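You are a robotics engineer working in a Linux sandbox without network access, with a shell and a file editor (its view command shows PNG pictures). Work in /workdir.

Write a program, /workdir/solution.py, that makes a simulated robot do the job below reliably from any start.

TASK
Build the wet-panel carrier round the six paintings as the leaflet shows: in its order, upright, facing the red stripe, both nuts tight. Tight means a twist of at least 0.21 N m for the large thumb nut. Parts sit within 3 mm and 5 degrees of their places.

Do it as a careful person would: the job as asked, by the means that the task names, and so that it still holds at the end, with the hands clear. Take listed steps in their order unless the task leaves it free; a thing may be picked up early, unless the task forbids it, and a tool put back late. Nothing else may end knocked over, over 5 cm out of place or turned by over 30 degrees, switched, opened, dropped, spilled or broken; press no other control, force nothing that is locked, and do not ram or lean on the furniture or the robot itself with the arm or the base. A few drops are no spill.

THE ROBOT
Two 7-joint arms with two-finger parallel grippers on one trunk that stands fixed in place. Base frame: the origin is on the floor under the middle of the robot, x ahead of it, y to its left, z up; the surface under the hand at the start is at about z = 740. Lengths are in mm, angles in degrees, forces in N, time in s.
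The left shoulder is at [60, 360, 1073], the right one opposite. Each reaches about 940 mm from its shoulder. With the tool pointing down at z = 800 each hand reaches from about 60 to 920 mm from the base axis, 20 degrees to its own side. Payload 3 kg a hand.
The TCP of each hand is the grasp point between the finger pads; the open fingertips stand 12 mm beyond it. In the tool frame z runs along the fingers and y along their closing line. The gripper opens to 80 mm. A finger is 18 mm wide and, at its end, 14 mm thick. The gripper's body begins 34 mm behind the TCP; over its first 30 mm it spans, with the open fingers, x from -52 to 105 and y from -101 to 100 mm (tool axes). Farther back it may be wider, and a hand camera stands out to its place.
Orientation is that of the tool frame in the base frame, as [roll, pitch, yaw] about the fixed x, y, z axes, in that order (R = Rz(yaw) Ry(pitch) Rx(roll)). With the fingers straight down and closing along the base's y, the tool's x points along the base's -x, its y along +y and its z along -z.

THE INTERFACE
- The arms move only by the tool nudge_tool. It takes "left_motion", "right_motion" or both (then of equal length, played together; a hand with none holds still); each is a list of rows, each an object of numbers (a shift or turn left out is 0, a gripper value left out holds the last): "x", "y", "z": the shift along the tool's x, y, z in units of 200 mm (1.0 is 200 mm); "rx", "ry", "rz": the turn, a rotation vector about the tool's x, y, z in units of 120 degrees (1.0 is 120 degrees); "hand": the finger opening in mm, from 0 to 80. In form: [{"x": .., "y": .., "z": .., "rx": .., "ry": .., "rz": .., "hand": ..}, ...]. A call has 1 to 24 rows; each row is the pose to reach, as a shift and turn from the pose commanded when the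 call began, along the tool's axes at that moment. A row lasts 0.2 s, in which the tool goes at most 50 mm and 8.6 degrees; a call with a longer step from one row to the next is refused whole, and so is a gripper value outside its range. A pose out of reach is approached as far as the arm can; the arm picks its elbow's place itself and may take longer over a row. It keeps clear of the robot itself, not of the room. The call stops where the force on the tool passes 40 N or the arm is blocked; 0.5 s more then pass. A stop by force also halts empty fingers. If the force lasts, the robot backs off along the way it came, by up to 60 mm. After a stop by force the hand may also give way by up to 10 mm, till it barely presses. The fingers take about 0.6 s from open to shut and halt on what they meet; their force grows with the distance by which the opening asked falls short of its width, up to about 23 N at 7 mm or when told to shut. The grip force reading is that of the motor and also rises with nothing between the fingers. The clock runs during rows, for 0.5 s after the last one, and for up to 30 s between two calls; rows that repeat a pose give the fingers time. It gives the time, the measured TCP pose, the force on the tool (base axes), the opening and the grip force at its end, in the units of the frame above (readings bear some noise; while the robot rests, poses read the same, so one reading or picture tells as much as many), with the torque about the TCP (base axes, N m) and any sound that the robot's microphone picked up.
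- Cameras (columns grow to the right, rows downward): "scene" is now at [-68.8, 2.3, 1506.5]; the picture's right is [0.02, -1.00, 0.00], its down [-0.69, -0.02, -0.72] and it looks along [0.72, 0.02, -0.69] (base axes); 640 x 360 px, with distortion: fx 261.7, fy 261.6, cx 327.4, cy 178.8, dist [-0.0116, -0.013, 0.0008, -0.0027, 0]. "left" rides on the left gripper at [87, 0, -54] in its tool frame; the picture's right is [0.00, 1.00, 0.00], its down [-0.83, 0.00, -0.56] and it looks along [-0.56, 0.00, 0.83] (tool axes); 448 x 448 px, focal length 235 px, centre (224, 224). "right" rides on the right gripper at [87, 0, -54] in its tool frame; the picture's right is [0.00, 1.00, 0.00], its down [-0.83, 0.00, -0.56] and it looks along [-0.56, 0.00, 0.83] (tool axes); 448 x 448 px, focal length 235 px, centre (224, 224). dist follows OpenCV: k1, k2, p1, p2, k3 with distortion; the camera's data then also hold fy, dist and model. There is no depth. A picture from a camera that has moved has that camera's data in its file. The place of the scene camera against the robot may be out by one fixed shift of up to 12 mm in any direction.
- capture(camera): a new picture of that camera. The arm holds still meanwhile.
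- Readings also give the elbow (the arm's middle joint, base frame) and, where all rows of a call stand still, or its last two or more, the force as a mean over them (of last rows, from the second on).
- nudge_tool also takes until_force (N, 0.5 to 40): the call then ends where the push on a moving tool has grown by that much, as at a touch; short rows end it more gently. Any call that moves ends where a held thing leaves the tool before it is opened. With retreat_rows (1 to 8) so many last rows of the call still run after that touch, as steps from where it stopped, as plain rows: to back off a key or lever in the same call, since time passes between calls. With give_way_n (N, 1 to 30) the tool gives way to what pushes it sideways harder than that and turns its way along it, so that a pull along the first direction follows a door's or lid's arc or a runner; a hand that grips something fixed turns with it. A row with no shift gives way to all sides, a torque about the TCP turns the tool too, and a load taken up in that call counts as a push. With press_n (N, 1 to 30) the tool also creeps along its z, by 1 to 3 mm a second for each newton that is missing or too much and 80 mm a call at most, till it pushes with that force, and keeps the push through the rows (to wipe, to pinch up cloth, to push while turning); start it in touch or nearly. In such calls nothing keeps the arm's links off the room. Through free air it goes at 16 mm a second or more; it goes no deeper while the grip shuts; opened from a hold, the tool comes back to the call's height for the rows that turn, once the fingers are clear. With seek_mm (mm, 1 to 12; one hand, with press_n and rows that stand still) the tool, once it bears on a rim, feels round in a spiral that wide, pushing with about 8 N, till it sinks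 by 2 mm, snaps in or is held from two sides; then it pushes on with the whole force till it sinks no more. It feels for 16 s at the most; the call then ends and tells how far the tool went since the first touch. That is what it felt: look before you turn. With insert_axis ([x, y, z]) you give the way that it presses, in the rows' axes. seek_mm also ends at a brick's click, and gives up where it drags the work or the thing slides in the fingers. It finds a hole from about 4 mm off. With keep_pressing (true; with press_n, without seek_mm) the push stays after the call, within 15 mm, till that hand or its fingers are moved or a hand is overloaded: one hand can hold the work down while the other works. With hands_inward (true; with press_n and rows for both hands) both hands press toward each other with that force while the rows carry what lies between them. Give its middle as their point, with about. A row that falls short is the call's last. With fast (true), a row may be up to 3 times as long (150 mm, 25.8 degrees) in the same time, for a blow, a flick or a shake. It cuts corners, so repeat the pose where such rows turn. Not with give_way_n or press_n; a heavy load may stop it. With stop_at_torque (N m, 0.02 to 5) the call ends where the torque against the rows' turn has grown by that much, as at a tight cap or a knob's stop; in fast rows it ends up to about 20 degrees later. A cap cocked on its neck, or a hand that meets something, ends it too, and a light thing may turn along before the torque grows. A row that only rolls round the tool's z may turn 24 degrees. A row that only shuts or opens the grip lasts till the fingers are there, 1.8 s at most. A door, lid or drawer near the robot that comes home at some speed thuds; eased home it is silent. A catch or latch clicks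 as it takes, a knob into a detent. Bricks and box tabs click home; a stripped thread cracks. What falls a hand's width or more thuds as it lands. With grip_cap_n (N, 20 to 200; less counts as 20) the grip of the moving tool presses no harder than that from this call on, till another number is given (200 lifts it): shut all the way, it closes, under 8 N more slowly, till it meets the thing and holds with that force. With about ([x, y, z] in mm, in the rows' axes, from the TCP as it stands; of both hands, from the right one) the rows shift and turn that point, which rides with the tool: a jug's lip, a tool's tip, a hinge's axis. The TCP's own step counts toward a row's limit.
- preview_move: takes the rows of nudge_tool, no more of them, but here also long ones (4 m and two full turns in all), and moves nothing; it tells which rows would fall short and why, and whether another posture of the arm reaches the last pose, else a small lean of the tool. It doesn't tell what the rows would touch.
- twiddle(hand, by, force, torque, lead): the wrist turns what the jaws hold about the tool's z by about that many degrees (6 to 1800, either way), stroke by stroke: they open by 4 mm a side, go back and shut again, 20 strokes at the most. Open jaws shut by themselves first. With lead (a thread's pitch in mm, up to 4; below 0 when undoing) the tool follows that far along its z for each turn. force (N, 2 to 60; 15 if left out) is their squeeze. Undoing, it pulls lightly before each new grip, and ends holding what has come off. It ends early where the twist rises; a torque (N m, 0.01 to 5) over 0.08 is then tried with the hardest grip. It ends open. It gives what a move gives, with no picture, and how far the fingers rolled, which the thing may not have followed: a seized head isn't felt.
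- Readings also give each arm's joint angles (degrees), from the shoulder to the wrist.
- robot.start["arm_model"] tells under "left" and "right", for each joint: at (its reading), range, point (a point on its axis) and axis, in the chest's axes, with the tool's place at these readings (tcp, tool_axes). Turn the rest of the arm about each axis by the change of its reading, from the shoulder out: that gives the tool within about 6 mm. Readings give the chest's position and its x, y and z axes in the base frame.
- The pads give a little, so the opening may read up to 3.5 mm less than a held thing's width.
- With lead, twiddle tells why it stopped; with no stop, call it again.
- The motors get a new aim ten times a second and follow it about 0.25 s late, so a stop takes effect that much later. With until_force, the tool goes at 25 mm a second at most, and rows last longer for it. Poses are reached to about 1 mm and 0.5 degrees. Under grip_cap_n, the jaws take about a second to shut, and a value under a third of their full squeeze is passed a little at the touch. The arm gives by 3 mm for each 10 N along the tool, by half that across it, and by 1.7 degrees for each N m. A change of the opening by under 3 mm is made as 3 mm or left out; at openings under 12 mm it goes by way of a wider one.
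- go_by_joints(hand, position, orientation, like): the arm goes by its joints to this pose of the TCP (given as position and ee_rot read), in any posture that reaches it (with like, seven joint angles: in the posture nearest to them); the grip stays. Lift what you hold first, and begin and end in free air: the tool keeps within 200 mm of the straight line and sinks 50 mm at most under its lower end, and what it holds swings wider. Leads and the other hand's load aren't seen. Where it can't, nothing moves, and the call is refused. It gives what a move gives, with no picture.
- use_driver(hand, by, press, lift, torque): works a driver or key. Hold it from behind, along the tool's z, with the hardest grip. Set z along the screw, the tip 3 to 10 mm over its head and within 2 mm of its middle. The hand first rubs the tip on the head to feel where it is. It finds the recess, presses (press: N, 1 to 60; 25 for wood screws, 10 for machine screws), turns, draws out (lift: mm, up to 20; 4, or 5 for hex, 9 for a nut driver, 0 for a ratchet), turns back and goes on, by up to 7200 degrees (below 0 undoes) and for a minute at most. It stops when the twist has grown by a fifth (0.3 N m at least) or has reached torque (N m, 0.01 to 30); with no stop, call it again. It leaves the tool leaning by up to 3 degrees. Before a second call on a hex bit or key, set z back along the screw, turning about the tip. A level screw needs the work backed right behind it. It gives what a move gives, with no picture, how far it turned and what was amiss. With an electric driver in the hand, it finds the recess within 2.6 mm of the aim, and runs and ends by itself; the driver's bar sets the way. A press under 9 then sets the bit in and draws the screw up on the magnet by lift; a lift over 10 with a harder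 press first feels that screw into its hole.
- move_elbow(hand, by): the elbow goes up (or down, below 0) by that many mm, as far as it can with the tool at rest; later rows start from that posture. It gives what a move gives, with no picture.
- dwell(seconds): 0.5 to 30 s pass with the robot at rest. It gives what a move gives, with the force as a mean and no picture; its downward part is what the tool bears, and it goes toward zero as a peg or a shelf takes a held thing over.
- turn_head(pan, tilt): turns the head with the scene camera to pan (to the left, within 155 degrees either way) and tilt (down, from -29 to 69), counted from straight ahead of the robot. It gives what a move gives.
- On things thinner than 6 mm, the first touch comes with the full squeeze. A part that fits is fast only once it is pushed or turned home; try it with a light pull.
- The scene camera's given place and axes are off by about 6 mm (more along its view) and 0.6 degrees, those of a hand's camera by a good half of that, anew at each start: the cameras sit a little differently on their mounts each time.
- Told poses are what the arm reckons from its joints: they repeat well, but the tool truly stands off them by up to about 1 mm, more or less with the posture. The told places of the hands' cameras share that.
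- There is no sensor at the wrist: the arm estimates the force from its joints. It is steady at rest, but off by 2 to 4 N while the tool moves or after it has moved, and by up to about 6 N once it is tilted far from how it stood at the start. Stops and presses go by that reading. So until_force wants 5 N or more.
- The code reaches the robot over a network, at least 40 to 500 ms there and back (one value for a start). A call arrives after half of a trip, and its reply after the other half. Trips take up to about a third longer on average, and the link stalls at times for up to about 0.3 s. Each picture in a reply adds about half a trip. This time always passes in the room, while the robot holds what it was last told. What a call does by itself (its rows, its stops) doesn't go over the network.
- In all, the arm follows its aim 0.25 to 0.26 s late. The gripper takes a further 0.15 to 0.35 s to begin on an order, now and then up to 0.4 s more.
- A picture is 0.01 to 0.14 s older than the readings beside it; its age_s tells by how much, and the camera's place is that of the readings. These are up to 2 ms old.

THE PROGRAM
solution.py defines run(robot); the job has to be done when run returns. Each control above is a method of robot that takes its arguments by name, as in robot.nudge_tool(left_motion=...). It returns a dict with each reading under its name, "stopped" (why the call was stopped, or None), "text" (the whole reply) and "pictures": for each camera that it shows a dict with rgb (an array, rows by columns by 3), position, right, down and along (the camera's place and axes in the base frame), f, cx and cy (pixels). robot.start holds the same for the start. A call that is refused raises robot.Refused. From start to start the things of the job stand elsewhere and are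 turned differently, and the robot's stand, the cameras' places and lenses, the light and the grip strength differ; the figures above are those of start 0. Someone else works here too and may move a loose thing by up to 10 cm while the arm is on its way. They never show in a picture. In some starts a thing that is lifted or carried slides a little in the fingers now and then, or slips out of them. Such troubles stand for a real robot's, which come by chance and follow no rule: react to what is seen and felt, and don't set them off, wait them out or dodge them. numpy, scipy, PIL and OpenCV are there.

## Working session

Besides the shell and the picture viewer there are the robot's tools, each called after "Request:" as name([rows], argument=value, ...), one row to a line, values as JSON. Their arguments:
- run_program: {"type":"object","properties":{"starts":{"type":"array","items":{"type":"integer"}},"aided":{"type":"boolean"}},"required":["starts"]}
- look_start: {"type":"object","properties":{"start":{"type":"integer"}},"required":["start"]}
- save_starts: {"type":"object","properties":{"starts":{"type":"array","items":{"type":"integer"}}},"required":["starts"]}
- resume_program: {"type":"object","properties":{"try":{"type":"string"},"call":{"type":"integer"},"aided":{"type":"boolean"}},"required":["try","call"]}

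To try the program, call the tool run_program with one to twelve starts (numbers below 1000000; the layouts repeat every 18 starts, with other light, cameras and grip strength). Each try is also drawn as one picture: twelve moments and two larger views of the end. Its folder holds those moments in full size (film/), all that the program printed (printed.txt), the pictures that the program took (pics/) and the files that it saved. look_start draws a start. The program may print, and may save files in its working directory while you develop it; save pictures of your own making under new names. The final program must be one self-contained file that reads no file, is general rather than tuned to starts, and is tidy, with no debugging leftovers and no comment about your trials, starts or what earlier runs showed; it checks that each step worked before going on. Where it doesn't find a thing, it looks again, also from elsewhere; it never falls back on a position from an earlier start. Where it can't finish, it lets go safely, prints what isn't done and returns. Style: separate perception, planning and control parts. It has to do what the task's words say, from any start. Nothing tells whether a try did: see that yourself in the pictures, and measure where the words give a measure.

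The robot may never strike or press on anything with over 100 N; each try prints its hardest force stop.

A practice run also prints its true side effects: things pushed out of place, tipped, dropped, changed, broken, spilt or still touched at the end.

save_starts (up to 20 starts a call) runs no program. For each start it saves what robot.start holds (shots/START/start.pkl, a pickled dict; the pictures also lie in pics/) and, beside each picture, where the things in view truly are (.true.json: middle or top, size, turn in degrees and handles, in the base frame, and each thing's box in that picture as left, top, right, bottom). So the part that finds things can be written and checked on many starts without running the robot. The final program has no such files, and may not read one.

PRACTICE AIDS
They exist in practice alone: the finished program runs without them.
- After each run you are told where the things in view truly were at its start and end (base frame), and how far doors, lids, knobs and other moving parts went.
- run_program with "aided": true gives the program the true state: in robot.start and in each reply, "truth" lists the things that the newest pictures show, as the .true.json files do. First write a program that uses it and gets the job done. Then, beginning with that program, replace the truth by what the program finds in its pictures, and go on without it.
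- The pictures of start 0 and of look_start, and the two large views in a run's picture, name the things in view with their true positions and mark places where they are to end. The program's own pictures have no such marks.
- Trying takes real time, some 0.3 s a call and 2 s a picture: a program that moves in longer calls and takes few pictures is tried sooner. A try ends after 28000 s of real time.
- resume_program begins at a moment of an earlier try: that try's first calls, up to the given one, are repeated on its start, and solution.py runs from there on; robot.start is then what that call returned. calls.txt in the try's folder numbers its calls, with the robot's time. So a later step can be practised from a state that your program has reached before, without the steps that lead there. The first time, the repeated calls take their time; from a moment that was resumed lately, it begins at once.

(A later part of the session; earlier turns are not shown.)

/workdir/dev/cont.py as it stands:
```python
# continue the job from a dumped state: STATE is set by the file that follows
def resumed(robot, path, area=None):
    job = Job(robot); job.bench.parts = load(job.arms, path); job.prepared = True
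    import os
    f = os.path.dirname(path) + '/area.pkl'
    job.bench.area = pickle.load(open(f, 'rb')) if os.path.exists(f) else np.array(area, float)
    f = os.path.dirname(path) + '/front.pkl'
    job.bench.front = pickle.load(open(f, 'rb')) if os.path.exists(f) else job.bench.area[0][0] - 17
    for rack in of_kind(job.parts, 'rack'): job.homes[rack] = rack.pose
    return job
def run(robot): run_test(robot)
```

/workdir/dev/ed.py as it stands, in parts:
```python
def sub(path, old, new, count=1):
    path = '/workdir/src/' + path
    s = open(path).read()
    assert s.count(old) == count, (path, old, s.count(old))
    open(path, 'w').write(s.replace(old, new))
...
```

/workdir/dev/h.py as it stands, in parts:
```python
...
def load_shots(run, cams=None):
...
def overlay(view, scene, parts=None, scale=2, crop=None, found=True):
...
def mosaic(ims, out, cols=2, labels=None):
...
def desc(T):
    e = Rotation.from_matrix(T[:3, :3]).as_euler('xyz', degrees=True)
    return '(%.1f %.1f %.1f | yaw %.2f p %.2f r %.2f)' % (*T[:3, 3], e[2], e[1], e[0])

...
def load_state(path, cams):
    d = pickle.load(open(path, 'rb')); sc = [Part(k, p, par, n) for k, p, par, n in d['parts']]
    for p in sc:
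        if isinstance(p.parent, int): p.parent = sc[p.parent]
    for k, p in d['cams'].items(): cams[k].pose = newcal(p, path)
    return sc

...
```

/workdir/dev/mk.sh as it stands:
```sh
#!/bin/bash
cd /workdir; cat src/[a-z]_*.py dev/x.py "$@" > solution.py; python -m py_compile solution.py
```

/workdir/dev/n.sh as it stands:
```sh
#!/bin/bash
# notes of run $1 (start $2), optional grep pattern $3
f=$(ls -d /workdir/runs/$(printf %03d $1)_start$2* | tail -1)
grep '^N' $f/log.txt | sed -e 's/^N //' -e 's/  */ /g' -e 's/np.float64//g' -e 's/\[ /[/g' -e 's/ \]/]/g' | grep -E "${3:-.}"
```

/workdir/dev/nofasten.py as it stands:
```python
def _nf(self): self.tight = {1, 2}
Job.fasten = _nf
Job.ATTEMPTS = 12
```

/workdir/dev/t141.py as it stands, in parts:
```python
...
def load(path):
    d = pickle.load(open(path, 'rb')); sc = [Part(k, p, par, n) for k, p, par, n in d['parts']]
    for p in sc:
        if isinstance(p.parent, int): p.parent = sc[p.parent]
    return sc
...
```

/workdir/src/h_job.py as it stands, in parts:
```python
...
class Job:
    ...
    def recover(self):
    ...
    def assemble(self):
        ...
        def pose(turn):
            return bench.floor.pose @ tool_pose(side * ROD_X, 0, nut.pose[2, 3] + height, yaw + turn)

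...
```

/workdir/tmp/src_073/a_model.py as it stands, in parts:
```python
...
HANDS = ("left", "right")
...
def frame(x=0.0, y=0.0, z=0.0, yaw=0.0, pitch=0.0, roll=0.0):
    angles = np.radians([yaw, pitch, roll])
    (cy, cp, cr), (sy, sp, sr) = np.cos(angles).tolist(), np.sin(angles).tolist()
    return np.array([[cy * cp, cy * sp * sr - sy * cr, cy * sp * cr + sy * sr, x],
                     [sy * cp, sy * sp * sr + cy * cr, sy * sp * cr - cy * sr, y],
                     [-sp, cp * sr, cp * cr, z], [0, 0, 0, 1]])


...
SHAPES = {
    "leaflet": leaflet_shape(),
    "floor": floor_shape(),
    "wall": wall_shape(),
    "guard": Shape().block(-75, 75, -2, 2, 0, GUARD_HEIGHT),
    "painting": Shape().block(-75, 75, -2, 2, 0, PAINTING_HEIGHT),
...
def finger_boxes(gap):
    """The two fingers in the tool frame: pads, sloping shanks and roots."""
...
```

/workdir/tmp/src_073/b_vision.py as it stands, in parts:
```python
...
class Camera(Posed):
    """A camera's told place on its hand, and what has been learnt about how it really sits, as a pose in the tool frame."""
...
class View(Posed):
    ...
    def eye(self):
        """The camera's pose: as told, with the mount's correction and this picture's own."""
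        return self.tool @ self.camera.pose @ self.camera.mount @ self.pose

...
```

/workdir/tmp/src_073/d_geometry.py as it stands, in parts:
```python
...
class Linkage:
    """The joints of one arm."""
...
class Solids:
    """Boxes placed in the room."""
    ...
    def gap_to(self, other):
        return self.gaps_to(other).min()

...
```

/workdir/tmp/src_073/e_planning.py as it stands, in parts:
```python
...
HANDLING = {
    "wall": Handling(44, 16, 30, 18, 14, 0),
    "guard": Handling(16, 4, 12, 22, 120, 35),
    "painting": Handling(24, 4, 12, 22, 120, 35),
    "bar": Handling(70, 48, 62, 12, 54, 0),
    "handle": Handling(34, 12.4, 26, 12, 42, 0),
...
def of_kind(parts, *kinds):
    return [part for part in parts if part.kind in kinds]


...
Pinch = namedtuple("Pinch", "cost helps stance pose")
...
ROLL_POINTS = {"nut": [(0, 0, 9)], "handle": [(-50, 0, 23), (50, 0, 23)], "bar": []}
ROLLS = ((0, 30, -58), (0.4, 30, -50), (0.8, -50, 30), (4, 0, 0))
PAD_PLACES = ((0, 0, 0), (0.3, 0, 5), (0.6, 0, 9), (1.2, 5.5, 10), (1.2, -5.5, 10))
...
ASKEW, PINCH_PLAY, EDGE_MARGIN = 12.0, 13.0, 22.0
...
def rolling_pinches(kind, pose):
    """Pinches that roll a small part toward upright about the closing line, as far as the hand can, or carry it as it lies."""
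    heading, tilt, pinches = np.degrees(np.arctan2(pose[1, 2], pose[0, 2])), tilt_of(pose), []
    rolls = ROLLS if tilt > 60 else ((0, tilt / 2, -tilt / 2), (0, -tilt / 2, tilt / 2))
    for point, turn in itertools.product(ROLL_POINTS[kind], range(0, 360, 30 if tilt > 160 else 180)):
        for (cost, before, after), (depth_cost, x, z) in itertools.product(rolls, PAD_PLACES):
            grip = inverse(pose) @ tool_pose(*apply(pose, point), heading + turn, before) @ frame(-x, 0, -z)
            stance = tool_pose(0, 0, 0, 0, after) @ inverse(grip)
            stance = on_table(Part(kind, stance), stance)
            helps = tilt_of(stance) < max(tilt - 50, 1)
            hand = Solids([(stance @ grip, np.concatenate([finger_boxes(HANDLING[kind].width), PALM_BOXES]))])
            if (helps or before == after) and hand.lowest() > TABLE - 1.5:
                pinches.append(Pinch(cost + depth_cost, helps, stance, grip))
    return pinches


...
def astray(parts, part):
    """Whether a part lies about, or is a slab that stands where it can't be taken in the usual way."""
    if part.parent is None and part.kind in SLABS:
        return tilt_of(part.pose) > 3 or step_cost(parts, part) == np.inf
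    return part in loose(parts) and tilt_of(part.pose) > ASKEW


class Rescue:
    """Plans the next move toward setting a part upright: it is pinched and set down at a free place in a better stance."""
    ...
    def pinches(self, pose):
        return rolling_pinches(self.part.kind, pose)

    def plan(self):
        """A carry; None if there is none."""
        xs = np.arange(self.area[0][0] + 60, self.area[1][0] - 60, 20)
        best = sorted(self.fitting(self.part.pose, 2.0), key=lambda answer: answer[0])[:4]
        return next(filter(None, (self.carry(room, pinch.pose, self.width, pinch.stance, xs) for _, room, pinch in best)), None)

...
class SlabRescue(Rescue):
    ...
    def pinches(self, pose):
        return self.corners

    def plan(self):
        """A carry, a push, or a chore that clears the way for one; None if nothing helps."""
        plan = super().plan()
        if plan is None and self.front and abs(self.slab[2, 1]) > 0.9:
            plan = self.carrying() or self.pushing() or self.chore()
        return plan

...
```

View /workdir/tmp/m1.png

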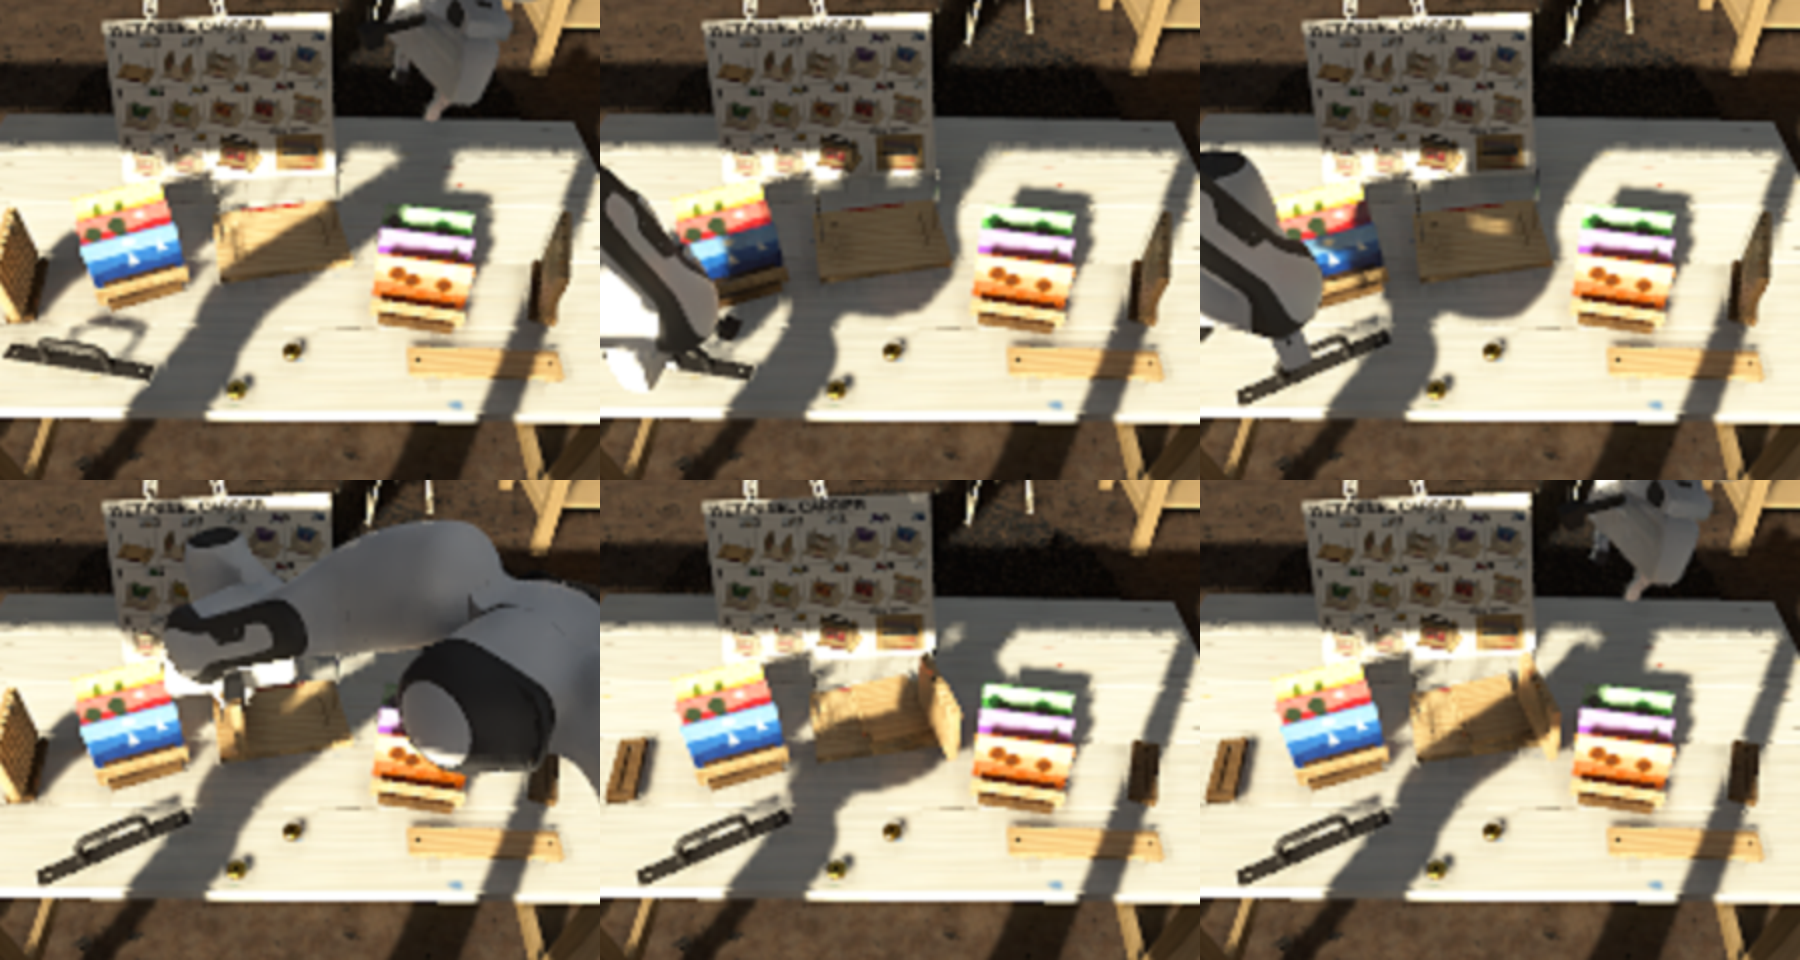

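```bash
cd /workdir/dev; sed -n 398,412p ../src/e_planning.py; python - <<'E'
from ed import *
sub('e_planning.py','(0.8, -50, 30), (4, 0, 0))','(0.8, -50, 30), (4, 0, 0), (4.5, 20, 20), (4.5, -20, -20))')
E
cat > t135.py <<'E'
from h import *
import time
run='/workdir/runs/073_start249'
cams={n:Camera(n) for n in HANDS}
sc=load_state(run+'/c576.pkl',cams); area=pickle.load(open(run+'/area.pkl','rb')); front=pickle.load(open(run+'/front.pkl','rb'))
st=pickle.load(open('/workdir/shots/0/start.pkl','rb'))
chest=np.eye(4); chest[:3,:3],chest[:3,3]=np.transpose(st['chest axes']),st['chest position']
L={h:Linkage(st['arm_model'][h],chest) for h in HANDS}
p=of_kind(sc,'handle')[0]
for k in range(3):
    t=time.time(); plan=Rescue(sc,p,area,front,L).plan()
    print(desc(p.pose),plan and (plan.hand,desc(p.pose@plan.grip),desc(plan.spot)),time.time()-t)
    if plan is None: break
    p.pose=plan.spot
    if not astray(sc,p): break
E
OMP_NUM_THREADS=1 python t135.py; cat fall.py | head -60
```

```text
# A pinch is a grip and the stance in which it lets a part be set down. It helps if that is, or is well on the way to, upright.
Pinch = namedtuple("Pinch", "cost helps stance pose")
Carry = namedtuple("Carry", "hand grip width spot")
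Push = namedtuple("Push", "hand gap poses")
# A cost, how far from a slab's side and from its top the fingers take it, and their lean.
CORNER_WAYS = ((0, 14, 14, 45), (0.3, 14, 14, 30), (0.3, 14, 14, 60), (0.6, 15, 25, 72), (0.6, 30, 15, 10),
               (2, 1, 4, 50), (2, 0, 7, 66))
# The points by which small parts are rolled over. A cost and the fingers' leans before and after; a cost and a place on the pads.
ROLL_POINTS = {"nut": [(0, 0, 9)], "handle": [(-50, 0, 23), (50, 0, 23)], "bar": []}
ROLLS = ((0, 30, -58), (0.4, 30, -50), (0.8, -50, 30), (4, 0, 0))
PAD_PLACES = ((0, 0, 0), (0.3, 0, 5), (0.6, 0, 9), (1.2, 5.5, 10), (1.2, -5.5, 10))
# The tilt up to which a part is taken in the usual way, how much wider than a part the fingers come to pinch it, and
# how far from the table's edge a slab's middle has to stay.
ASKEW, PINCH_PLAY, EDGE_MARGIN = 12.0, 13.0, 22.0

(455.3 538.5 754.1 | yaw -64.45 p -0.00 r 98.60) ('left', '(416.0 575.1 759.1 | yaw 25.55 p 20.00 r 180.00)', '(460.7 583.9 753.6 | yaw 30.00 p -0.00 r 98.60)') 5.962441444396973
(460.7 583.9 753.6 | yaw 30.00 p -0.00 r 98.60) ('left', '(432.2 533.2 756.0 | yaw 120.00 p -50.00 r 180.00)', '(497.2 612.0 744.2 | yaw 50.00 p -0.00 r 18.60)') 3.0269737243652344
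(497.2 612.0 744.2 | yaw 50.00 p -0.00 r 18.60) ('left', '(534.9 645.6 765.9 | yaw 140.00 p -9.30 r -180.00)', '(463.9 576.8 740.0 | yaw 30.00 p 0.00 r -0.00)') 1.9556348323822021
"""regression cases for find_fallen, from the dev logs"""
from h import *
import re, time
def cases(runs):
    for R in runs:
        L=open(R+'/log.txt').read().split('\n'); caps=[]; dumps=[(i,l.split()[2]) for i,l in enumerate(L) if l.startswith('=== dump')]
        tool={}; lost=None; seen=[]
        for i,l in enumerate(L):
            m=re.match(r'  #(\d+) capture',l)
            if m: caps.append(m.group(1))
            m=re.match(r'  #\d+ (?:nudge|go_by) (\w) .*?\[([-\d.]+), ([-\d.]+), ([-\d.]+)\] \[([-\d.]+), ([-\d.]+), ([-\d.]+)\] F',l)
            if m: v=[float(x) for x in m.groups()[1:]]; last=frame(*v[:3],*v[:2:-1])
            if l.startswith('N !!!! trouble') and ('stopped on its way' in l or 'let fall' in l or 'slipped' in l or 'beside' in l): lost=(last,len(caps)-1)
            m=re.match(r'N fallen (.*?) (True|False) views (\d+) \S+ \[(.*?)\]',l)
            if m:
                n=int(m.group(3)); mid=np.array([float(x) for x in m.group(4).split()])
                prev=[d for k,d in dumps if k<i]; 
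                if not prev: continue
                yield dict(run=R,name=m.group(1),tags=caps[-n:],state=prev[-1],mid=mid,lost=lost,line=i)
                lost=None
def true_thing(views,sc,p):
    word=p.kind; T=list({(t['name'],tuple(t['centre'])):t for v in views for t in v.truth or [] if word in t['name']}.values())
    for q in sc:
        if q.kind==p.kind and q is not p and len(T)>1:
            d=[np.linalg.norm(middle_of(q)-t['centre']) for t in T]
            if min(d)<12: T.pop(int(np.argmin(d)))
    return T[0] if len(T)==1 else None
_cache={}
def setup(c):
    if c['run'] not in _cache: _cache.clear(); _cache[c['run']]=load_shots(c['run'])
    V,cams=_cache[c['run']]; views=[v for v in V if v.tag in c['tags']]
    sc=load_state(f"{c['run']}/{c['state']}.pkl",cams); C=[p for p in sc if p.name==c['name']]
    if c['lost']:
        H=pickle.load(open(c['run']+'/helds.pkl','rb')); H=[h for h in H if h[0]<=c['lost'][1]][-1]
        k=next(i for i,q in enumerate(H[3]) if q[2] in HANDS); p=sc[k]; expected=c['lost'][0]@H[3][k][1]
    else:
        p=min(C,key=lambda p:(p.parent is not None,np.linalg.norm(middle_of(p)-c['mid']))); expected=p.world()
    return views,sc,p,expected
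def judge(c):
    views,sc,p,expected=setup(c); t0=time.time()
    if len(views)>6: follow_up(views,[q for q in sc if q is not p])
    else:
        for b in bases_of(sc):
            if b is not p and np.linalg.norm(middle_of(b)-c['mid'])<230: refind(views,sc,b)
    t=true_thing(views,sc,p); DEBUG.clear()
    if len(views)>6 and not c['lost']: return
    if t is None: return print(c['run'][-12:],c['tags'][-1],c['name'],'no truth')
    if len(views)>6:
        spots=[expected[:2,3]]+sorted(map(np.array,Bench.TILES),key=lambda tile:np.linalg.norm(tile-expected[:2,3]))
        if not c['lost']: return
        ok=find_fallen(views,sc,p,expected,spots,230)
    else:
        if np.linalg.norm(c['mid']-t['centre'])>60: return
        ok=find_fallen(views,sc,p,expected,[c['mid'][:2]],140)
    G=[d[1] for d in DEBUG if d[0]=='fallen'][-1]; d=np.linalg.norm(middle_of(p)-t['centre']); tilt=tilt_of(p.world())
    far=lambda g:np.linalg.norm(middle_of(Part(p.kind,g.pose,g.parent))-t['centre'])
    good=[g for g in G if far(g)<7]; bad=[g for g in G if far(g)>25]
    print(c['run'][-12:],c['tags'][-1],len(views),c['name'],'OK ' if ok and d<6 else 'BAD' if ok else 'NONE','d%.0f'%d,'true t%d z%d'%(t['tilt'],t['centre'][2]),p.parent and p.parent.kind,
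          'right',good and '%.0f %.2f'%good[0][:2],'wrong',bad and '%.0f %.2f'%bad[0][:2],'%.0fs'%(time.time()-t0),flush=True)
if __name__=='__main__':
```

```bash
cd /workdir; cat > dev/e75.py <<'E'
def test(robot):
    job = resumed(robot, '/workdir/runs/073_start249/c576.pkl')
    job.recover(); job.assemble()
E
dev/mk.sh dev/y.py dev/nofasten.py dev/cont.py dev/e75.py
```

```text
(no output)
```

Request:
resume_program(try="073_start249", call=576, aided=true)

```text
start 249: the program crashed; ended at 986 s after 19 calls; force stops 0; side effects: pc handle is still touched; picture: runs/075_start249/film.png
truly, at the start (base frame, mm): carrier floor middle [639.0, 237.0, 816.0], turned 12.0 degrees; grooved end wall middle [708.0, 619.0, 805.0], turned -85.0 degrees; plywood guard middle [574.0, 455.0, 763.0], turned -88.0 degrees; grooved end wall middle [671.0, -220.0, 805.0], turned 96.0 degrees; plywood guard middle [559.0, -96.0, 763.0], turned -91.0 degrees; landscape painting middle [659.0, -97.0, 795.0], turned -91.0 degrees; landscape painting middle [614.0, 456.0, 795.0], turned -88.0 degrees; landscape painting middle [719.0, -98.0, 795.0], turned -91.0 degrees; landscape painting middle [734.0, 460.0, 795.0], turned -88.0 degrees; landscape painting middle [599.0, -96.0, 795.0], turned -91.0 degrees; landscape painting middle [674.0, 458.0, 795.0], turned -88.0 degrees; clamping bar middle [435.0, 245.0, 746.0], turned 80.0 degrees; carrying handle middle [461.0, 542.0, 767.0], turned 111.0 degrees; large thumb nut middle [475.0, -88.0, 747.0], turned -112.0 degrees; large thumb nut middle [495.0, -242.0, 747.0], turned -27.0 degrees; slotted drying block middle [639.0, -97.0, 750.0], turned -91.0 degrees
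truly, at the end (base frame, mm): carrier floor middle [621.0, 162.0, 816.0], turned 36.0 degrees; grooved end wall middle [683.0, 208.0, 804.0], turned -144.0 degrees; plywood guard middle [583.0, 212.0, 773.0], turned 37.0 degrees; grooved end wall middle [558.0, 115.0, 804.0], turned 36.0 degrees; landscape painting middle [594.0, 199.0, 805.0], turned 37.0 degrees; landscape painting middle [605.0, 184.0, 805.0], turned 37.0 degrees; landscape painting middle [648.0, 126.0, 805.0], turned 37.0 degrees; clamping bar middle [621.0, 162.0, 865.0], turned 37.0 degrees; carrying handle middle [431.0, 527.0, 749.0], turned 116.0 degrees; large thumb nut middle [475.0, -88.0, 747.0], turned -112.0 degrees; large thumb nut middle [495.0, -242.0, 747.0], turned -27.0 degrees; slotted drying block middle [655.0, 458.0, 750.0], turned -88.0 degrees; mortised block middle [708.0, 619.0, 748.0], turned -85.0 degrees
Traceback (most recent call last):
  File "solution.py", line 3153, in run
    def run(robot): run_test(robot)
                    ~~~~~~~~^^^^^^^
  File "solution.py", line 3081, in run_test
    try: test(Spy(robot))
         ~~~~^^^^^^^^^^^^
  File "solution.py", line 3156, in test
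    job.recover(); job.assemble()
    ~~~~~~~~~~~^^
  File "solution.py", line 2656, in recover
    self.carry(part, plan)
    ~~~~~~~~~~^^^^^^^^^^^^
  File "solution.py", line 2684, in carry
    raise Missing(f"the fingers met something at the {part.name}")
<run_path>.Missing: the fingers met something at the handle
```

```bash
cd /workdir; tail -12 runs/075_start249/log.txt | cut -c1-250; cd dev; python - <<'E'
from h import *
run='/workdir/runs/075_start249'
V,cams=load_shots(run); sc=load_state(glob.glob(run+'/c*.pkl')[0],cams); p=of_kind(sc,'handle')[0]
ims=[overlay(v,sc,[p],2) for v in V[:2]]
F=sorted(glob.glob(run+'/film/*'))
mosaic(ims,'../tmp/m1.png',2)
E
```

```text
  #10 nudge l 1  [432.4, 585.0, 892.1] [180.0, 3.8, 89.9] F [-2.0, -1.3, -0.2] M [-0.01, -0.38, 0.14] gap 80.0 q [ -23    1   -9  148    6   33 -127] t 965.8 
  #12 capture left shot 2
  #13 go_by l 0 {'like': array([ -23.,    5.,    0.,  141.,   -1.,   37., -185.])} [487.3, 544.9, 891.0] [-179.8, 3.8, 18.1] F [0.2, -0.8, -0.7] M [-0.09, 0.24, -0.05] gap 80.0 q [ -20    6   -3  141    0   37 -185] t 969.5 
  #14 nudge l 1  [487.2, 545.0, 891.1] [-179.8, 3.8, 18.3] F [0.3, -0.8, -0.8] M [-0.08, 0.24, -0.06] gap 80.0 q [ -20    6   -3  141    0   37 -185] t 970.4 
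  #16 capture left shot 3
N fallen handle True views 4 None [432. 528. 750.] tilt 99 [(225, 0.86), (224, 0.86)] [] T d[-1.4 -0.6 -1.2] yaw 0.4 tilt 99
=== dump c16 at call 16
N == rescue call 16 Carry ('left', '(460.68 583.85 753.67 | yaw 30.00 p 0.02 r 98.94)')
  #17 go_by l 0 {'like': array([ -30.,   14.,    0.,  136.,   -2.,   50., -183.])} [431.5, 582.9, 846.6] [179.8, 20.1, 25.6] F [0.4, -0.7, -1.1] M [0.04, 0.27, 0.0] gap 80.0 q [ -30   14    0  136   -2   51 -183] t 981.6 
  #18 nudge l 1  [431.3, 582.4, 806.1] [179.8, 20.1, 25.6] F [-0.6, 0.9, -1.5] M [-0.27, 0.04, -0.04] gap 25.3 q [ -30   20    0  135   -2   45 -183] t 983.2 
  #19 nudge l 17 {'until_force': 9.0} [423.2, 578.7, 780.5] [179.8, 20.1, 25.6] F [-0.5, 0.4, -0.6] M [-0.12, 0.13, -0.02] gap 25.3 q [ -30   22    0  136   -2   41 -183] t 986.3 stopped in row 12 (left hand): the force on the tool changed by as much
      stopped in row 12 (left hand): the force on the tool changed by as much as was asked; the commanded pose now lies on the row's line, as far along as the tool got
```

View /workdir/tmp/m1.png

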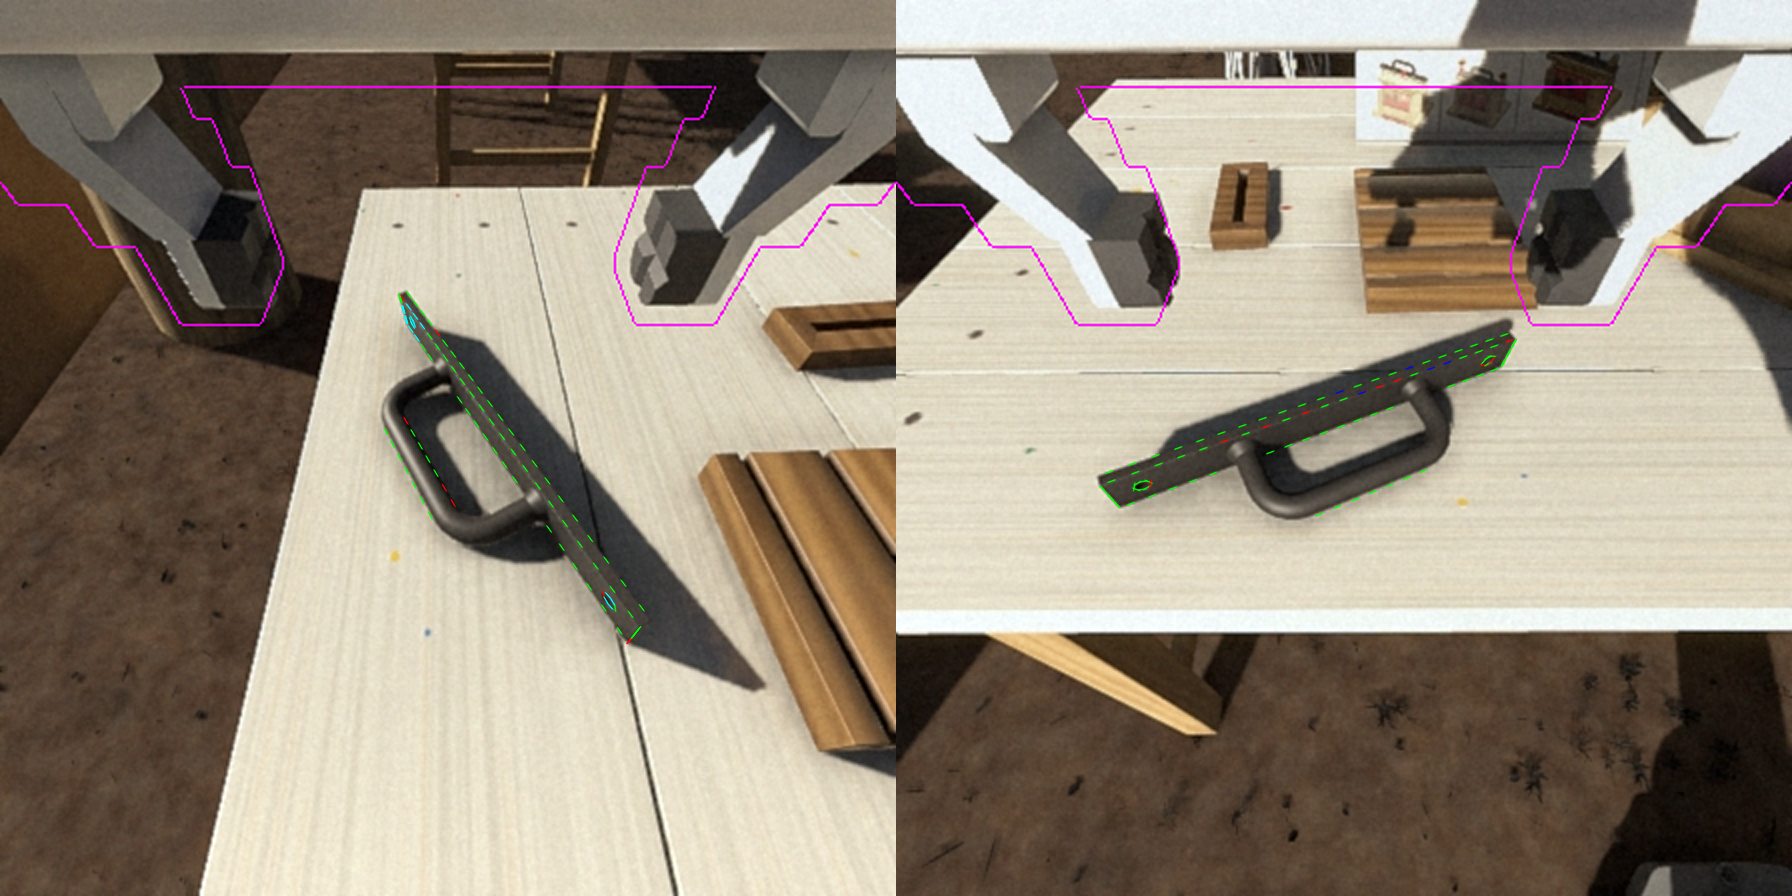

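```bash
cd /workdir/dev; grep -n "^class Solids" -A62 ../src/d_geometry.py; cat > t136.py <<'E'
from h import *
for kind,pose in (('handle',frame(455,538,754.1,-64.45,0,98.6)),('handle',frame(455,538,744.2,-64.45,0,18.6)),('nut',frame(500,0,754,0,0,90)),('nut',frame(500,0,754,0,0,180))):
    print(kind,desc(pose))
    for pin in rolling_pinches(kind,pose)[:45 if kind=='handle' else 18]:
        T=pose@pin.pose
        own=Solids([(pose,SHAPES[kind].boxes)])
        g=min(Solids([(T@frame(z=-b),finger_boxes(HANDLING[kind].width+PINCH_PLAY))]).gap_to(own) for b in (0,12,24,36))
        print('  %.1f/%d:%.1f'%(pin.cost,pin.helps,g),end='')
    print()
E
OMP_NUM_THREADS=1 python t136.py
```

```text
124:class Solids:
125-    """Boxes placed in the room."""
126-
127-    def __init__(self, placed):
128-        placed = list(placed) or [(frame(z=-1000), np.zeros((1, 2, 3)))]
129-        self.middle = np.concatenate([apply(pose, boxes.mean(1)) for pose, boxes in placed])
130-        self.half = np.concatenate([(boxes[:, 1] - boxes[:, 0]) / 2 for _, boxes in placed])
131-        self.axes = np.concatenate([np.tile(pose[:3, :3].T, (len(boxes), 1, 1)) for pose, boxes in placed])
132-
133-    @classmethod
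134-    def of_parts(cls, parts, tools=None):
135-        return cls((part.world(tools), part.shape.hull) for part in parts)
136-
137-    def lowest(self):
138-        return (self.middle[:, 2] - (np.abs(self.axes[:, :, 2]) * self.half).sum(1)).min()
139-
140-    def gap_to(self, other):
141-        return self.gaps_to(other).min()
142-
143-    def gaps_to(self, other, enough=60.0):
144-        """The gap to each box of other solids, never taken too large and no larger than enough; below 0 they overlap."""
145-        offset, gaps = other.middle[None] - self.middle[:, None], np.full(len(other.middle), enough)
146-        radii = np.linalg.norm(self.half, axis=1)[:, None] + np.linalg.norm(other.half, axis=1)
147-        i, j = np.nonzero(np.linalg.norm(offset, axis=2) < radii + enough)
148-        if not len(i):
149-            return gaps
150-        mine, theirs = self.axes[i], other.axes[j]
151-        crossed = np.cross(mine[:, :, None], theirs[:, None]).reshape(-1, 9, 3)
152-        size = np.linalg.norm(crossed, axis=2, keepdims=True)
153-        tests = np.concatenate([mine, theirs, crossed / np.maximum(size, 1e-3)], axis=1)
154-        spans = [(np.abs(tests @ axes.transpose(0, 2, 1)) * half[:, None]).sum(2)
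155-                 for axes, half in ((mine, self.half[i]), (theirs, other.half[j]))]
156-        apart = np.abs((tests * offset[i, j][:, None]).sum(2)) - spans[0] - spans[1]
157-        apart[:, 6:][size[..., 0] < 1e-3] = -1e3
158-        np.minimum.at(gaps, j, apart.max(1))
159-        return gaps
160-
161-
162-def arm_boxes(hand, pose):
163-    """The wrist and the forearm, roughly."""
164-    wrist = forearm(hand, pose)[0]
165-    line = wrist - shoulder(hand)
166-    length = np.clip(np.linalg.norm(line), 200, 718)
167-    ahead = (length ** 2 + 327 ** 2 - 393 ** 2) / (2 * length)
168-    rise = np.arctan2(line[2], np.hypot(*line[:2])) - np.arctan2(np.sqrt(327 ** 2 - ahead ** 2), length - ahead)
169-    link = frame(*wrist, np.degrees(np.arctan2(line[1], line[0])), -np.degrees(rise))
170-    return [(pose, np.array([[(-50, -50, -290), (50, 50, -215)]], float)),
171-            (link, np.array([[(-393, -70, -55), (55, 70, 55)]], float))]
172-
173-
174-def other(hand):
175-    return HANDS[1 - HANDS.index(hand)]
176-
177-
178-class Room:
179-    """What one hand, and what it holds, has to keep clear of."""
180-
181-    def __init__(self, hand, parts, tools, gaps, front=None):
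182-        """The table is taken to be endless, unless the x of its front edge is given."""
183-        self.hand, self.gap = hand, gaps[hand]
184-        self.load = [part for part in parts if part.holder == hand]
185-        self.things = Solids.of_parts([part for part in parts if part.holder is None])
186-        self.table = front and Solids([(frame(), np.array([[(front, -2000, 0), (2000, 2000, TABLE)], TRUNK]))])
handle (455.0 538.0 754.1 | yaw -64.45 p 0.00 r 98.60)
  0.8/1:-0.3  1.1/1:0.7  1.4/1:0.7  2.0/1:-4.0  2.0/1:5.7  4.3/0:4.9  4.6/0:5.7  5.2/0:3.8  5.2/0:0.5  4.8/0:-1.4  5.1/0:-0.4  5.7/0:4.7  5.7/0:-5.9  4.8/0:5.7  5.1/0:5.7  5.7/0:2.6  5.7/0:3.2  0.0/1:4.5  0.3/1:5.5  0.6/1:5.5  1.2/1:3.6  1.2/1:0.8  0.4/1:4.5  0.7/1:5.5  1.0/1:5.5  1.6/1:3.6  1.6/1:0.8  4.3/0:4.9  4.6/0:5.7  5.2/0:0.5  5.2/0:3.8  4.8/0:5.7  5.1/0:5.7  5.7/0:3.2  5.7/0:2.6  4.8/0:-1.4  5.1/0:-0.4  5.7/0:-5.9  5.7/0:4.7  0.8/1:-0.3  1.1/1:0.7  1.4/1:0.7  2.0/1:-4.0  2.0/1:5.7  4.3/0:4.9
handle (455.0 538.0 744.2 | yaw -64.45 p 0.00 r 18.60)
  0.0/1:-11.0  0.3/1:-11.0  0.6/1:-11.0  1.2/1:-12.4  1.2/1:-6.3  0.0/1:-11.0  0.3/1:-11.0  0.6/1:-11.0  1.2/1:-6.3  1.2/1:-12.4  0.0/1:-11.0  0.3/1:-11.0  0.6/1:-11.0  1.2/1:-12.4  1.2/1:-6.3  0.0/1:-11.0  0.3/1:-11.0  0.6/1:-11.0  1.2/1:-6.3  1.2/1:-12.4
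nut (500.0 0.0 754.0 | yaw 0.00 p 0.00 r 90.00)
  1.1/1:7.2  1.4/1:7.2  2.0/1:7.2  2.0/1:7.2  4.0/0:7.2  4.3/0:7.2  4.6/0:7.2  5.2/0:7.2  5.2/0:7.2  4.8/0:7.2  5.1/0:7.2  5.7/0:7.2  5.7/0:7.2  4.8/0:7.2  5.1/0:7.2  5.7/0:7.2  5.7/0:7.2  1.0/1:7.2
nut (500.0 0.0 754.0 | yaw 0.00 p 0.00 r 180.00)
  1.2/1:7.2  0.4/1:7.2  0.7/1:7.2  1.0/1:7.2  1.6/1:7.2  1.6/1:7.2  1.1/1:7.2  1.4/1:7.2  2.0/1:7.2  2.0/1:7.2  4.6/0:7.2  5.2/0:7.2  5.2/0:7.2  5.1/0:7.2  5.7/0:7.2  5.1/0:7.2  5.7/0:7.2  1.2/1:6.3
```

```bash
cd /workdir/dev; python - <<'E'
from ed import *
sub('e_planning.py','''                pinches.append(Pinch(cost + depth_cost, helps, stance, grip))
''','''                gap = Solids([(grip, finger_boxes(HANDLING[kind].width + PINCH_PLAY))]).gap_to(own)
                pinches.append(Pinch(cost + depth_cost + max(2.5 - gap, 0), helps, stance, grip))
''')
sub('e_planning.py','''    rolls = ROLLS if tilt > 60 else ((0, tilt / 2, -tilt / 2), (0, -tilt / 2, tilt / 2))
''','''    rolls = ROLLS if tilt > 60 else ((0, tilt / 2, -tilt / 2), (0, -tilt / 2, tilt / 2))
    own = Solids([(frame(), SHAPES[kind].boxes)])
''')
E
OMP_NUM_THREADS=1 python t136.py | cut -c1-330; OMP_NUM_THREADS=1 python t135.py; cd ..; cat > dev/e75.py <<'E'
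def test(robot):
    job = resumed(robot, '/workdir/runs/073_start249/c576.pkl')
    job.bench.survey = lambda: None
    job.run()
E
dev/mk.sh dev/y.py dev/nofasten.py dev/cont.py dev/e75.py
```

```text
handle (455.0 538.0 754.1 | yaw -64.45 p 0.00 r 98.60)
  3.6/1:-0.3  2.9/1:0.7  3.2/1:0.7  8.5/1:-4.0  2.0/1:5.7  4.3/0:4.9  4.6/0:5.7  5.2/0:3.8  7.2/0:0.5  8.7/0:-1.4  8.0/0:-0.4  5.7/0:4.7  14.1/0:-5.9  4.8/0:5.7  5.1/0:5.7  5.7/0:2.6  5.7/0:3.2  0.0/1:4.5  0.3/1:5.5  0.6/1:5.5  1.2/1:3.6  2.9/1:0.8  0.4/1:4.5  0.7/1:5.5  1.0/1:5.5  1.6/1:3.6  3.3/1:0.8  4.3/0:4.9  4.6/0:5.7  7.2
handle (455.0 538.0 744.2 | yaw -64.45 p 0.00 r 18.60)
  9.9/1:-11.0  12.6/1:-11.0  10.5/1:-11.0  12.1/1:-12.4  10.0/1:-6.3  9.9/1:-11.0  12.6/1:-11.0  10.5/1:-11.0  10.0/1:-6.3  12.1/1:-12.4  9.9/1:-11.0  12.6/1:-11.0  10.5/1:-11.0  12.1/1:-12.4  10.0/1:-6.3  9.9/1:-11.0  12.6/1:-11.0  10.5/1:-11.0  10.0/1:-6.3  12.1/1:-12.4
nut (500.0 0.0 754.0 | yaw 0.00 p 0.00 r 90.00)
  1.1/1:7.2  1.4/1:7.2  2.0/1:7.2  2.0/1:7.2  4.0/0:7.2  4.3/0:7.2  4.6/0:7.2  5.2/0:7.2  5.2/0:7.2  4.8/0:7.2  5.1/0:7.2  5.7/0:7.2  5.7/0:7.2  4.8/0:7.2  5.1/0:7.2  5.7/0:7.2  5.7/0:7.2  1.0/1:7.2
nut (500.0 0.0 754.0 | yaw 0.00 p 0.00 r 180.00)
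  1.2/1:7.2  0.4/1:7.2  0.7/1:7.2  1.0/1:7.2  1.6/1:7.2  1.6/1:7.2  1.1/1:7.2  1.4/1:7.2  2.0/1:7.2  2.0/1:7.2  4.6/0:7.2  5.2/0:7.2  5.2/0:7.2  5.1/0:7.2  5.7/0:7.2  5.1/0:7.2  5.7/0:7.2  1.2/1:6.3
(455.3 538.5 754.1 | yaw -64.45 p -0.00 r 98.60) ('left', '(411.6 573.1 762.0 | yaw 25.55 p 20.00 r 180.00)', '(458.3 588.0 753.6 | yaw 30.00 p -0.00 r 98.60)') 5.989862442016602
(458.3 588.0 753.6 | yaw 30.00 p -0.00 r 98.60) ('left', '(428.4 539.8 760.8 | yaw 120.00 p -50.00 r 180.00)', '(484.8 521.8 744.2 | yaw -90.00 p -0.00 r 18.60)') 3.641629934310913
(484.8 521.8 744.2 | yaw -90.00 p -0.00 r 18.60) None 0.7641868591308594
```

Request:
resume_program(try="073_start249", call=576, aided=true)

```text
start 249: the program ran to its end; ended at 1242 s after 166 calls; force stops 0; side effects: none; picture: runs/076_start249/film.png
truly, at the start (base frame, mm): carrier floor middle [639.0, 237.0, 816.0], turned 12.0 degrees; grooved end wall middle [708.0, 619.0, 805.0], turned -85.0 degrees; plywood guard middle [574.0, 455.0, 763.0], turned -88.0 degrees; grooved end wall middle [671.0, -220.0, 805.0], turned 96.0 degrees; plywood guard middle [559.0, -96.0, 763.0], turned -91.0 degrees; landscape painting middle [659.0, -97.0, 795.0], turned -91.0 degrees; landscape painting middle [614.0, 456.0, 795.0], turned -88.0 degrees; landscape painting middle [719.0, -98.0, 795.0], turned -91.0 degrees; landscape painting middle [734.0, 460.0, 795.0], turned -88.0 degrees; landscape painting middle [599.0, -96.0, 795.0], turned -91.0 degrees; landscape painting middle [674.0, 458.0, 795.0], turned -88.0 degrees; clamping bar middle [435.0, 245.0, 746.0], turned 80.0 degrees; carrying handle middle [461.0, 542.0, 767.0], turned 111.0 degrees; large thumb nut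 middle [475.0, -88.0, 747.0], turned -112.0 degrees; large thumb nut middle [495.0, -242.0, 747.0], turned -27.0 degrees; slotted drying block middle [639.0, -97.0, 750.0], turned -91.0 degrees
truly, at the end (base frame, mm): carrier floor middle [621.0, 162.0, 816.0], turned 37.0 degrees; grooved end wall middle [683.0, 209.0, 804.0], turned -143.0 degrees; plywood guard middle [583.0, 212.0, 773.0], turned 37.0 degrees; grooved end wall middle [558.0, 115.0, 804.0], turned 37.0 degrees; plywood guard middle [659.0, 112.0, 773.0], turned -143.0 degrees; landscape painting middle [594.0, 199.0, 805.0], turned 37.0 degrees; landscape painting middle [605.0, 184.0, 805.0], turned 37.0 degrees; landscape painting middle [627.0, 155.0, 805.0], turned 37.0 degrees; landscape painting middle [637.0, 141.0, 805.0], turned 37.0 degrees; landscape painting middle [648.0, 126.0, 805.0], turned 37.0 degrees; clamping bar middle [621.0, 162.0, 865.0], turned 37.0 degrees; carrying handle middle [606.0, 164.0, 877.0], turned -146.0 degrees; large thumb nut middle [702.0, 222.0, 890.0], turned 61.0 degrees; large thumb nut middle [540.0, 102.0, 890.0], turned 11.0 degrees
```

```bash
cd /workdir; dev/n.sh 76 249 | cut -c1-200 | head -70; cat runs/076_start249/printed.txt | tail -5
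```

```text
fallen handle True views 4 None [432. 528. 751.] tilt 99 [(226, 0.87), (225, 0.87)] [] T d[-1.3 -0.7 -1.6] yaw 0.5 tilt 99
== rescue call 19 Carry ('left', '(458.26 588.05 753.66 | yaw 30.00 p 0.03 r 98.59)')
fallen handle True views 4 None [471. 566. 750.] tilt 100 [(202, 0.84), (201, 0.84)] [] T d[0.6 -1.2 -1.] yaw 0.2 tilt 99
== rescue call 50 Carry ('left', '(485.29 521.84 744.44 | yaw -89.98 p -0.01 r 19.92)')
fallen handle True views 4 None [478. 524. 766.] tilt 0 [(189, 0.86), (189, 0.86)] [] T d[-0.5 -0.5 1.3] yaw -0.3 tilt 0
== choice handle left 0.3 (0, 0) call 79
sight handle base [0.3 -0. 0.] own [0.85 86.49] T d[-0.5 -0.2 1.3] yaw -0.3 tilt 0
along handle 0.3
hold handle k 0 [0.9 0.9] [0.1 0.9 0.] T d[0. -0.3 3.1] yaw -0.2 tilt 1
held handle k 10 [0.43 0.49] [-7.3 0.4 0.5] T d[-11. 2.7 6.7] yaw 1.2 tilt 28
over handle [-0. 0.2 -0.1 -0. 0.2 -0.2] 0.49 base [-0.4 -0.2 -0.1] T d[-11.1 2.8 6.2] yaw 1.0 tilt 28
held handle k 11 [0.41 0.58] [-1. 0.9 -0.3] T d[-14. 3.8 6.8] yaw 0.9 tilt 29
floor [0.2 0.2 -0.] 0.51 T d[0.1 0.2 -0.5] yaw -0.9 tilt 0
over handle [0.3 0. 1.1 -0.2 -0.6 -0.2] 0.64 base [-0.1 -0.1 -0.1] T d[-14. 3.9 6.9] yaw 1.0 tilt 29
caught handle -1.4
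held handle k 0 [0.49 0.49] [0.1 0.1 -0.3] T d[-15.3 7.5 15.6] yaw 1.7 tilt 59
over handle [0.4 0.1 -0.6 -0.1 -0.9 -0.] 0.52 base [0. -0.3 -0.] T d[-15.4 7.7 14.7] yaw 1.7 tilt 59
lowered handle 0.6 0.5 [0.4 -0.2]
seat handle [(0.35, [-0.5, -0.4]), (0.3, [7.1, -3.2]), (0.31, [31.6, -0.3])]
confirm handle 0.3 T d[-12.7 0.2 -19.7] yaw 0.2 tilt 90
== choice nut right 0.3 (0, 0) call 107
sight nut base [-0.4 0.2 0.] own [0.86 21.12] T d[-0.5 0.2 0.] yaw -27.0 tilt 0
hold nut k 0 [0.89 0.89] [0.4 -0.1 -0.3] T d[0.4 -0.1 0.1] yaw -27.0 tilt 0
hold nut k 0 [0.85 0.85] [0.5 -0.1 -0.1] T d[0.3 -0. -0.1] yaw -26.7 tilt 0
over nut [0.3 -0. -0.1 0. -0.1 0.] 0.83 base [0.2 0.1 -0.] T d[0.1 -0.1 -0.1] yaw -26.7 tilt 0
nut 0 -0.2 -0.2
hold nut k 0 [0.9 0.9] [0.6 -0.1 -0.3] T d[0.2 0.6 0.2] yaw -25.7 tilt 0
over nut [0.4 -0. -0. 0. -0.3 0.] 0.9 base [0.1 -0. -0.1] T d[0.1 0.5 0.3] yaw -25.7 tilt 0
nutmiss [-1.2 -0.6 -0.3] 0.3
== choice nut left 0.3 (0, 0) call 136
sight nut base [-0.3 0. 0.] own [0.8 20.17] T d[-0.8 -0.2 0.] yaw 68.0 tilt 0
hold nut k 0 [0.92 0.92] [0.6 0.3 0.1] T d[-0.3 -0. -0.] yaw 69.0 tilt 0
hold nut k 0 [0.94 0.94] [1. 0.1 -0.8] T d[0.4 -0.1 0.] yaw 68.5 tilt 0
floor [-1.7 -0.5 -0.1] 0.66 T d[0.5 0.5 -0.5] yaw -0.5 tilt 0
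over nut [0.8 -0. 0.2 0. -0.6 -0.] 0.96 base [-0.3 0.4 0.] T d[0.5 -0.1 0.1] yaw 68.5 tilt 0
nut 0 0.1 0.1
hold nut k 0 [0.92 0.92] [1.1 0.1 -1.2] T d[0. 0.3 -0.2] yaw 69.5 tilt 0
over nut [0.8 -0. 0.1 -0. -1. 0.] 0.92 base [-0.4 0.3 0.] T d[0.2 0.3 -0.2] yaw 69.5 tilt 0
nutmiss [-0.6 0.2 0.2] 0.7
```

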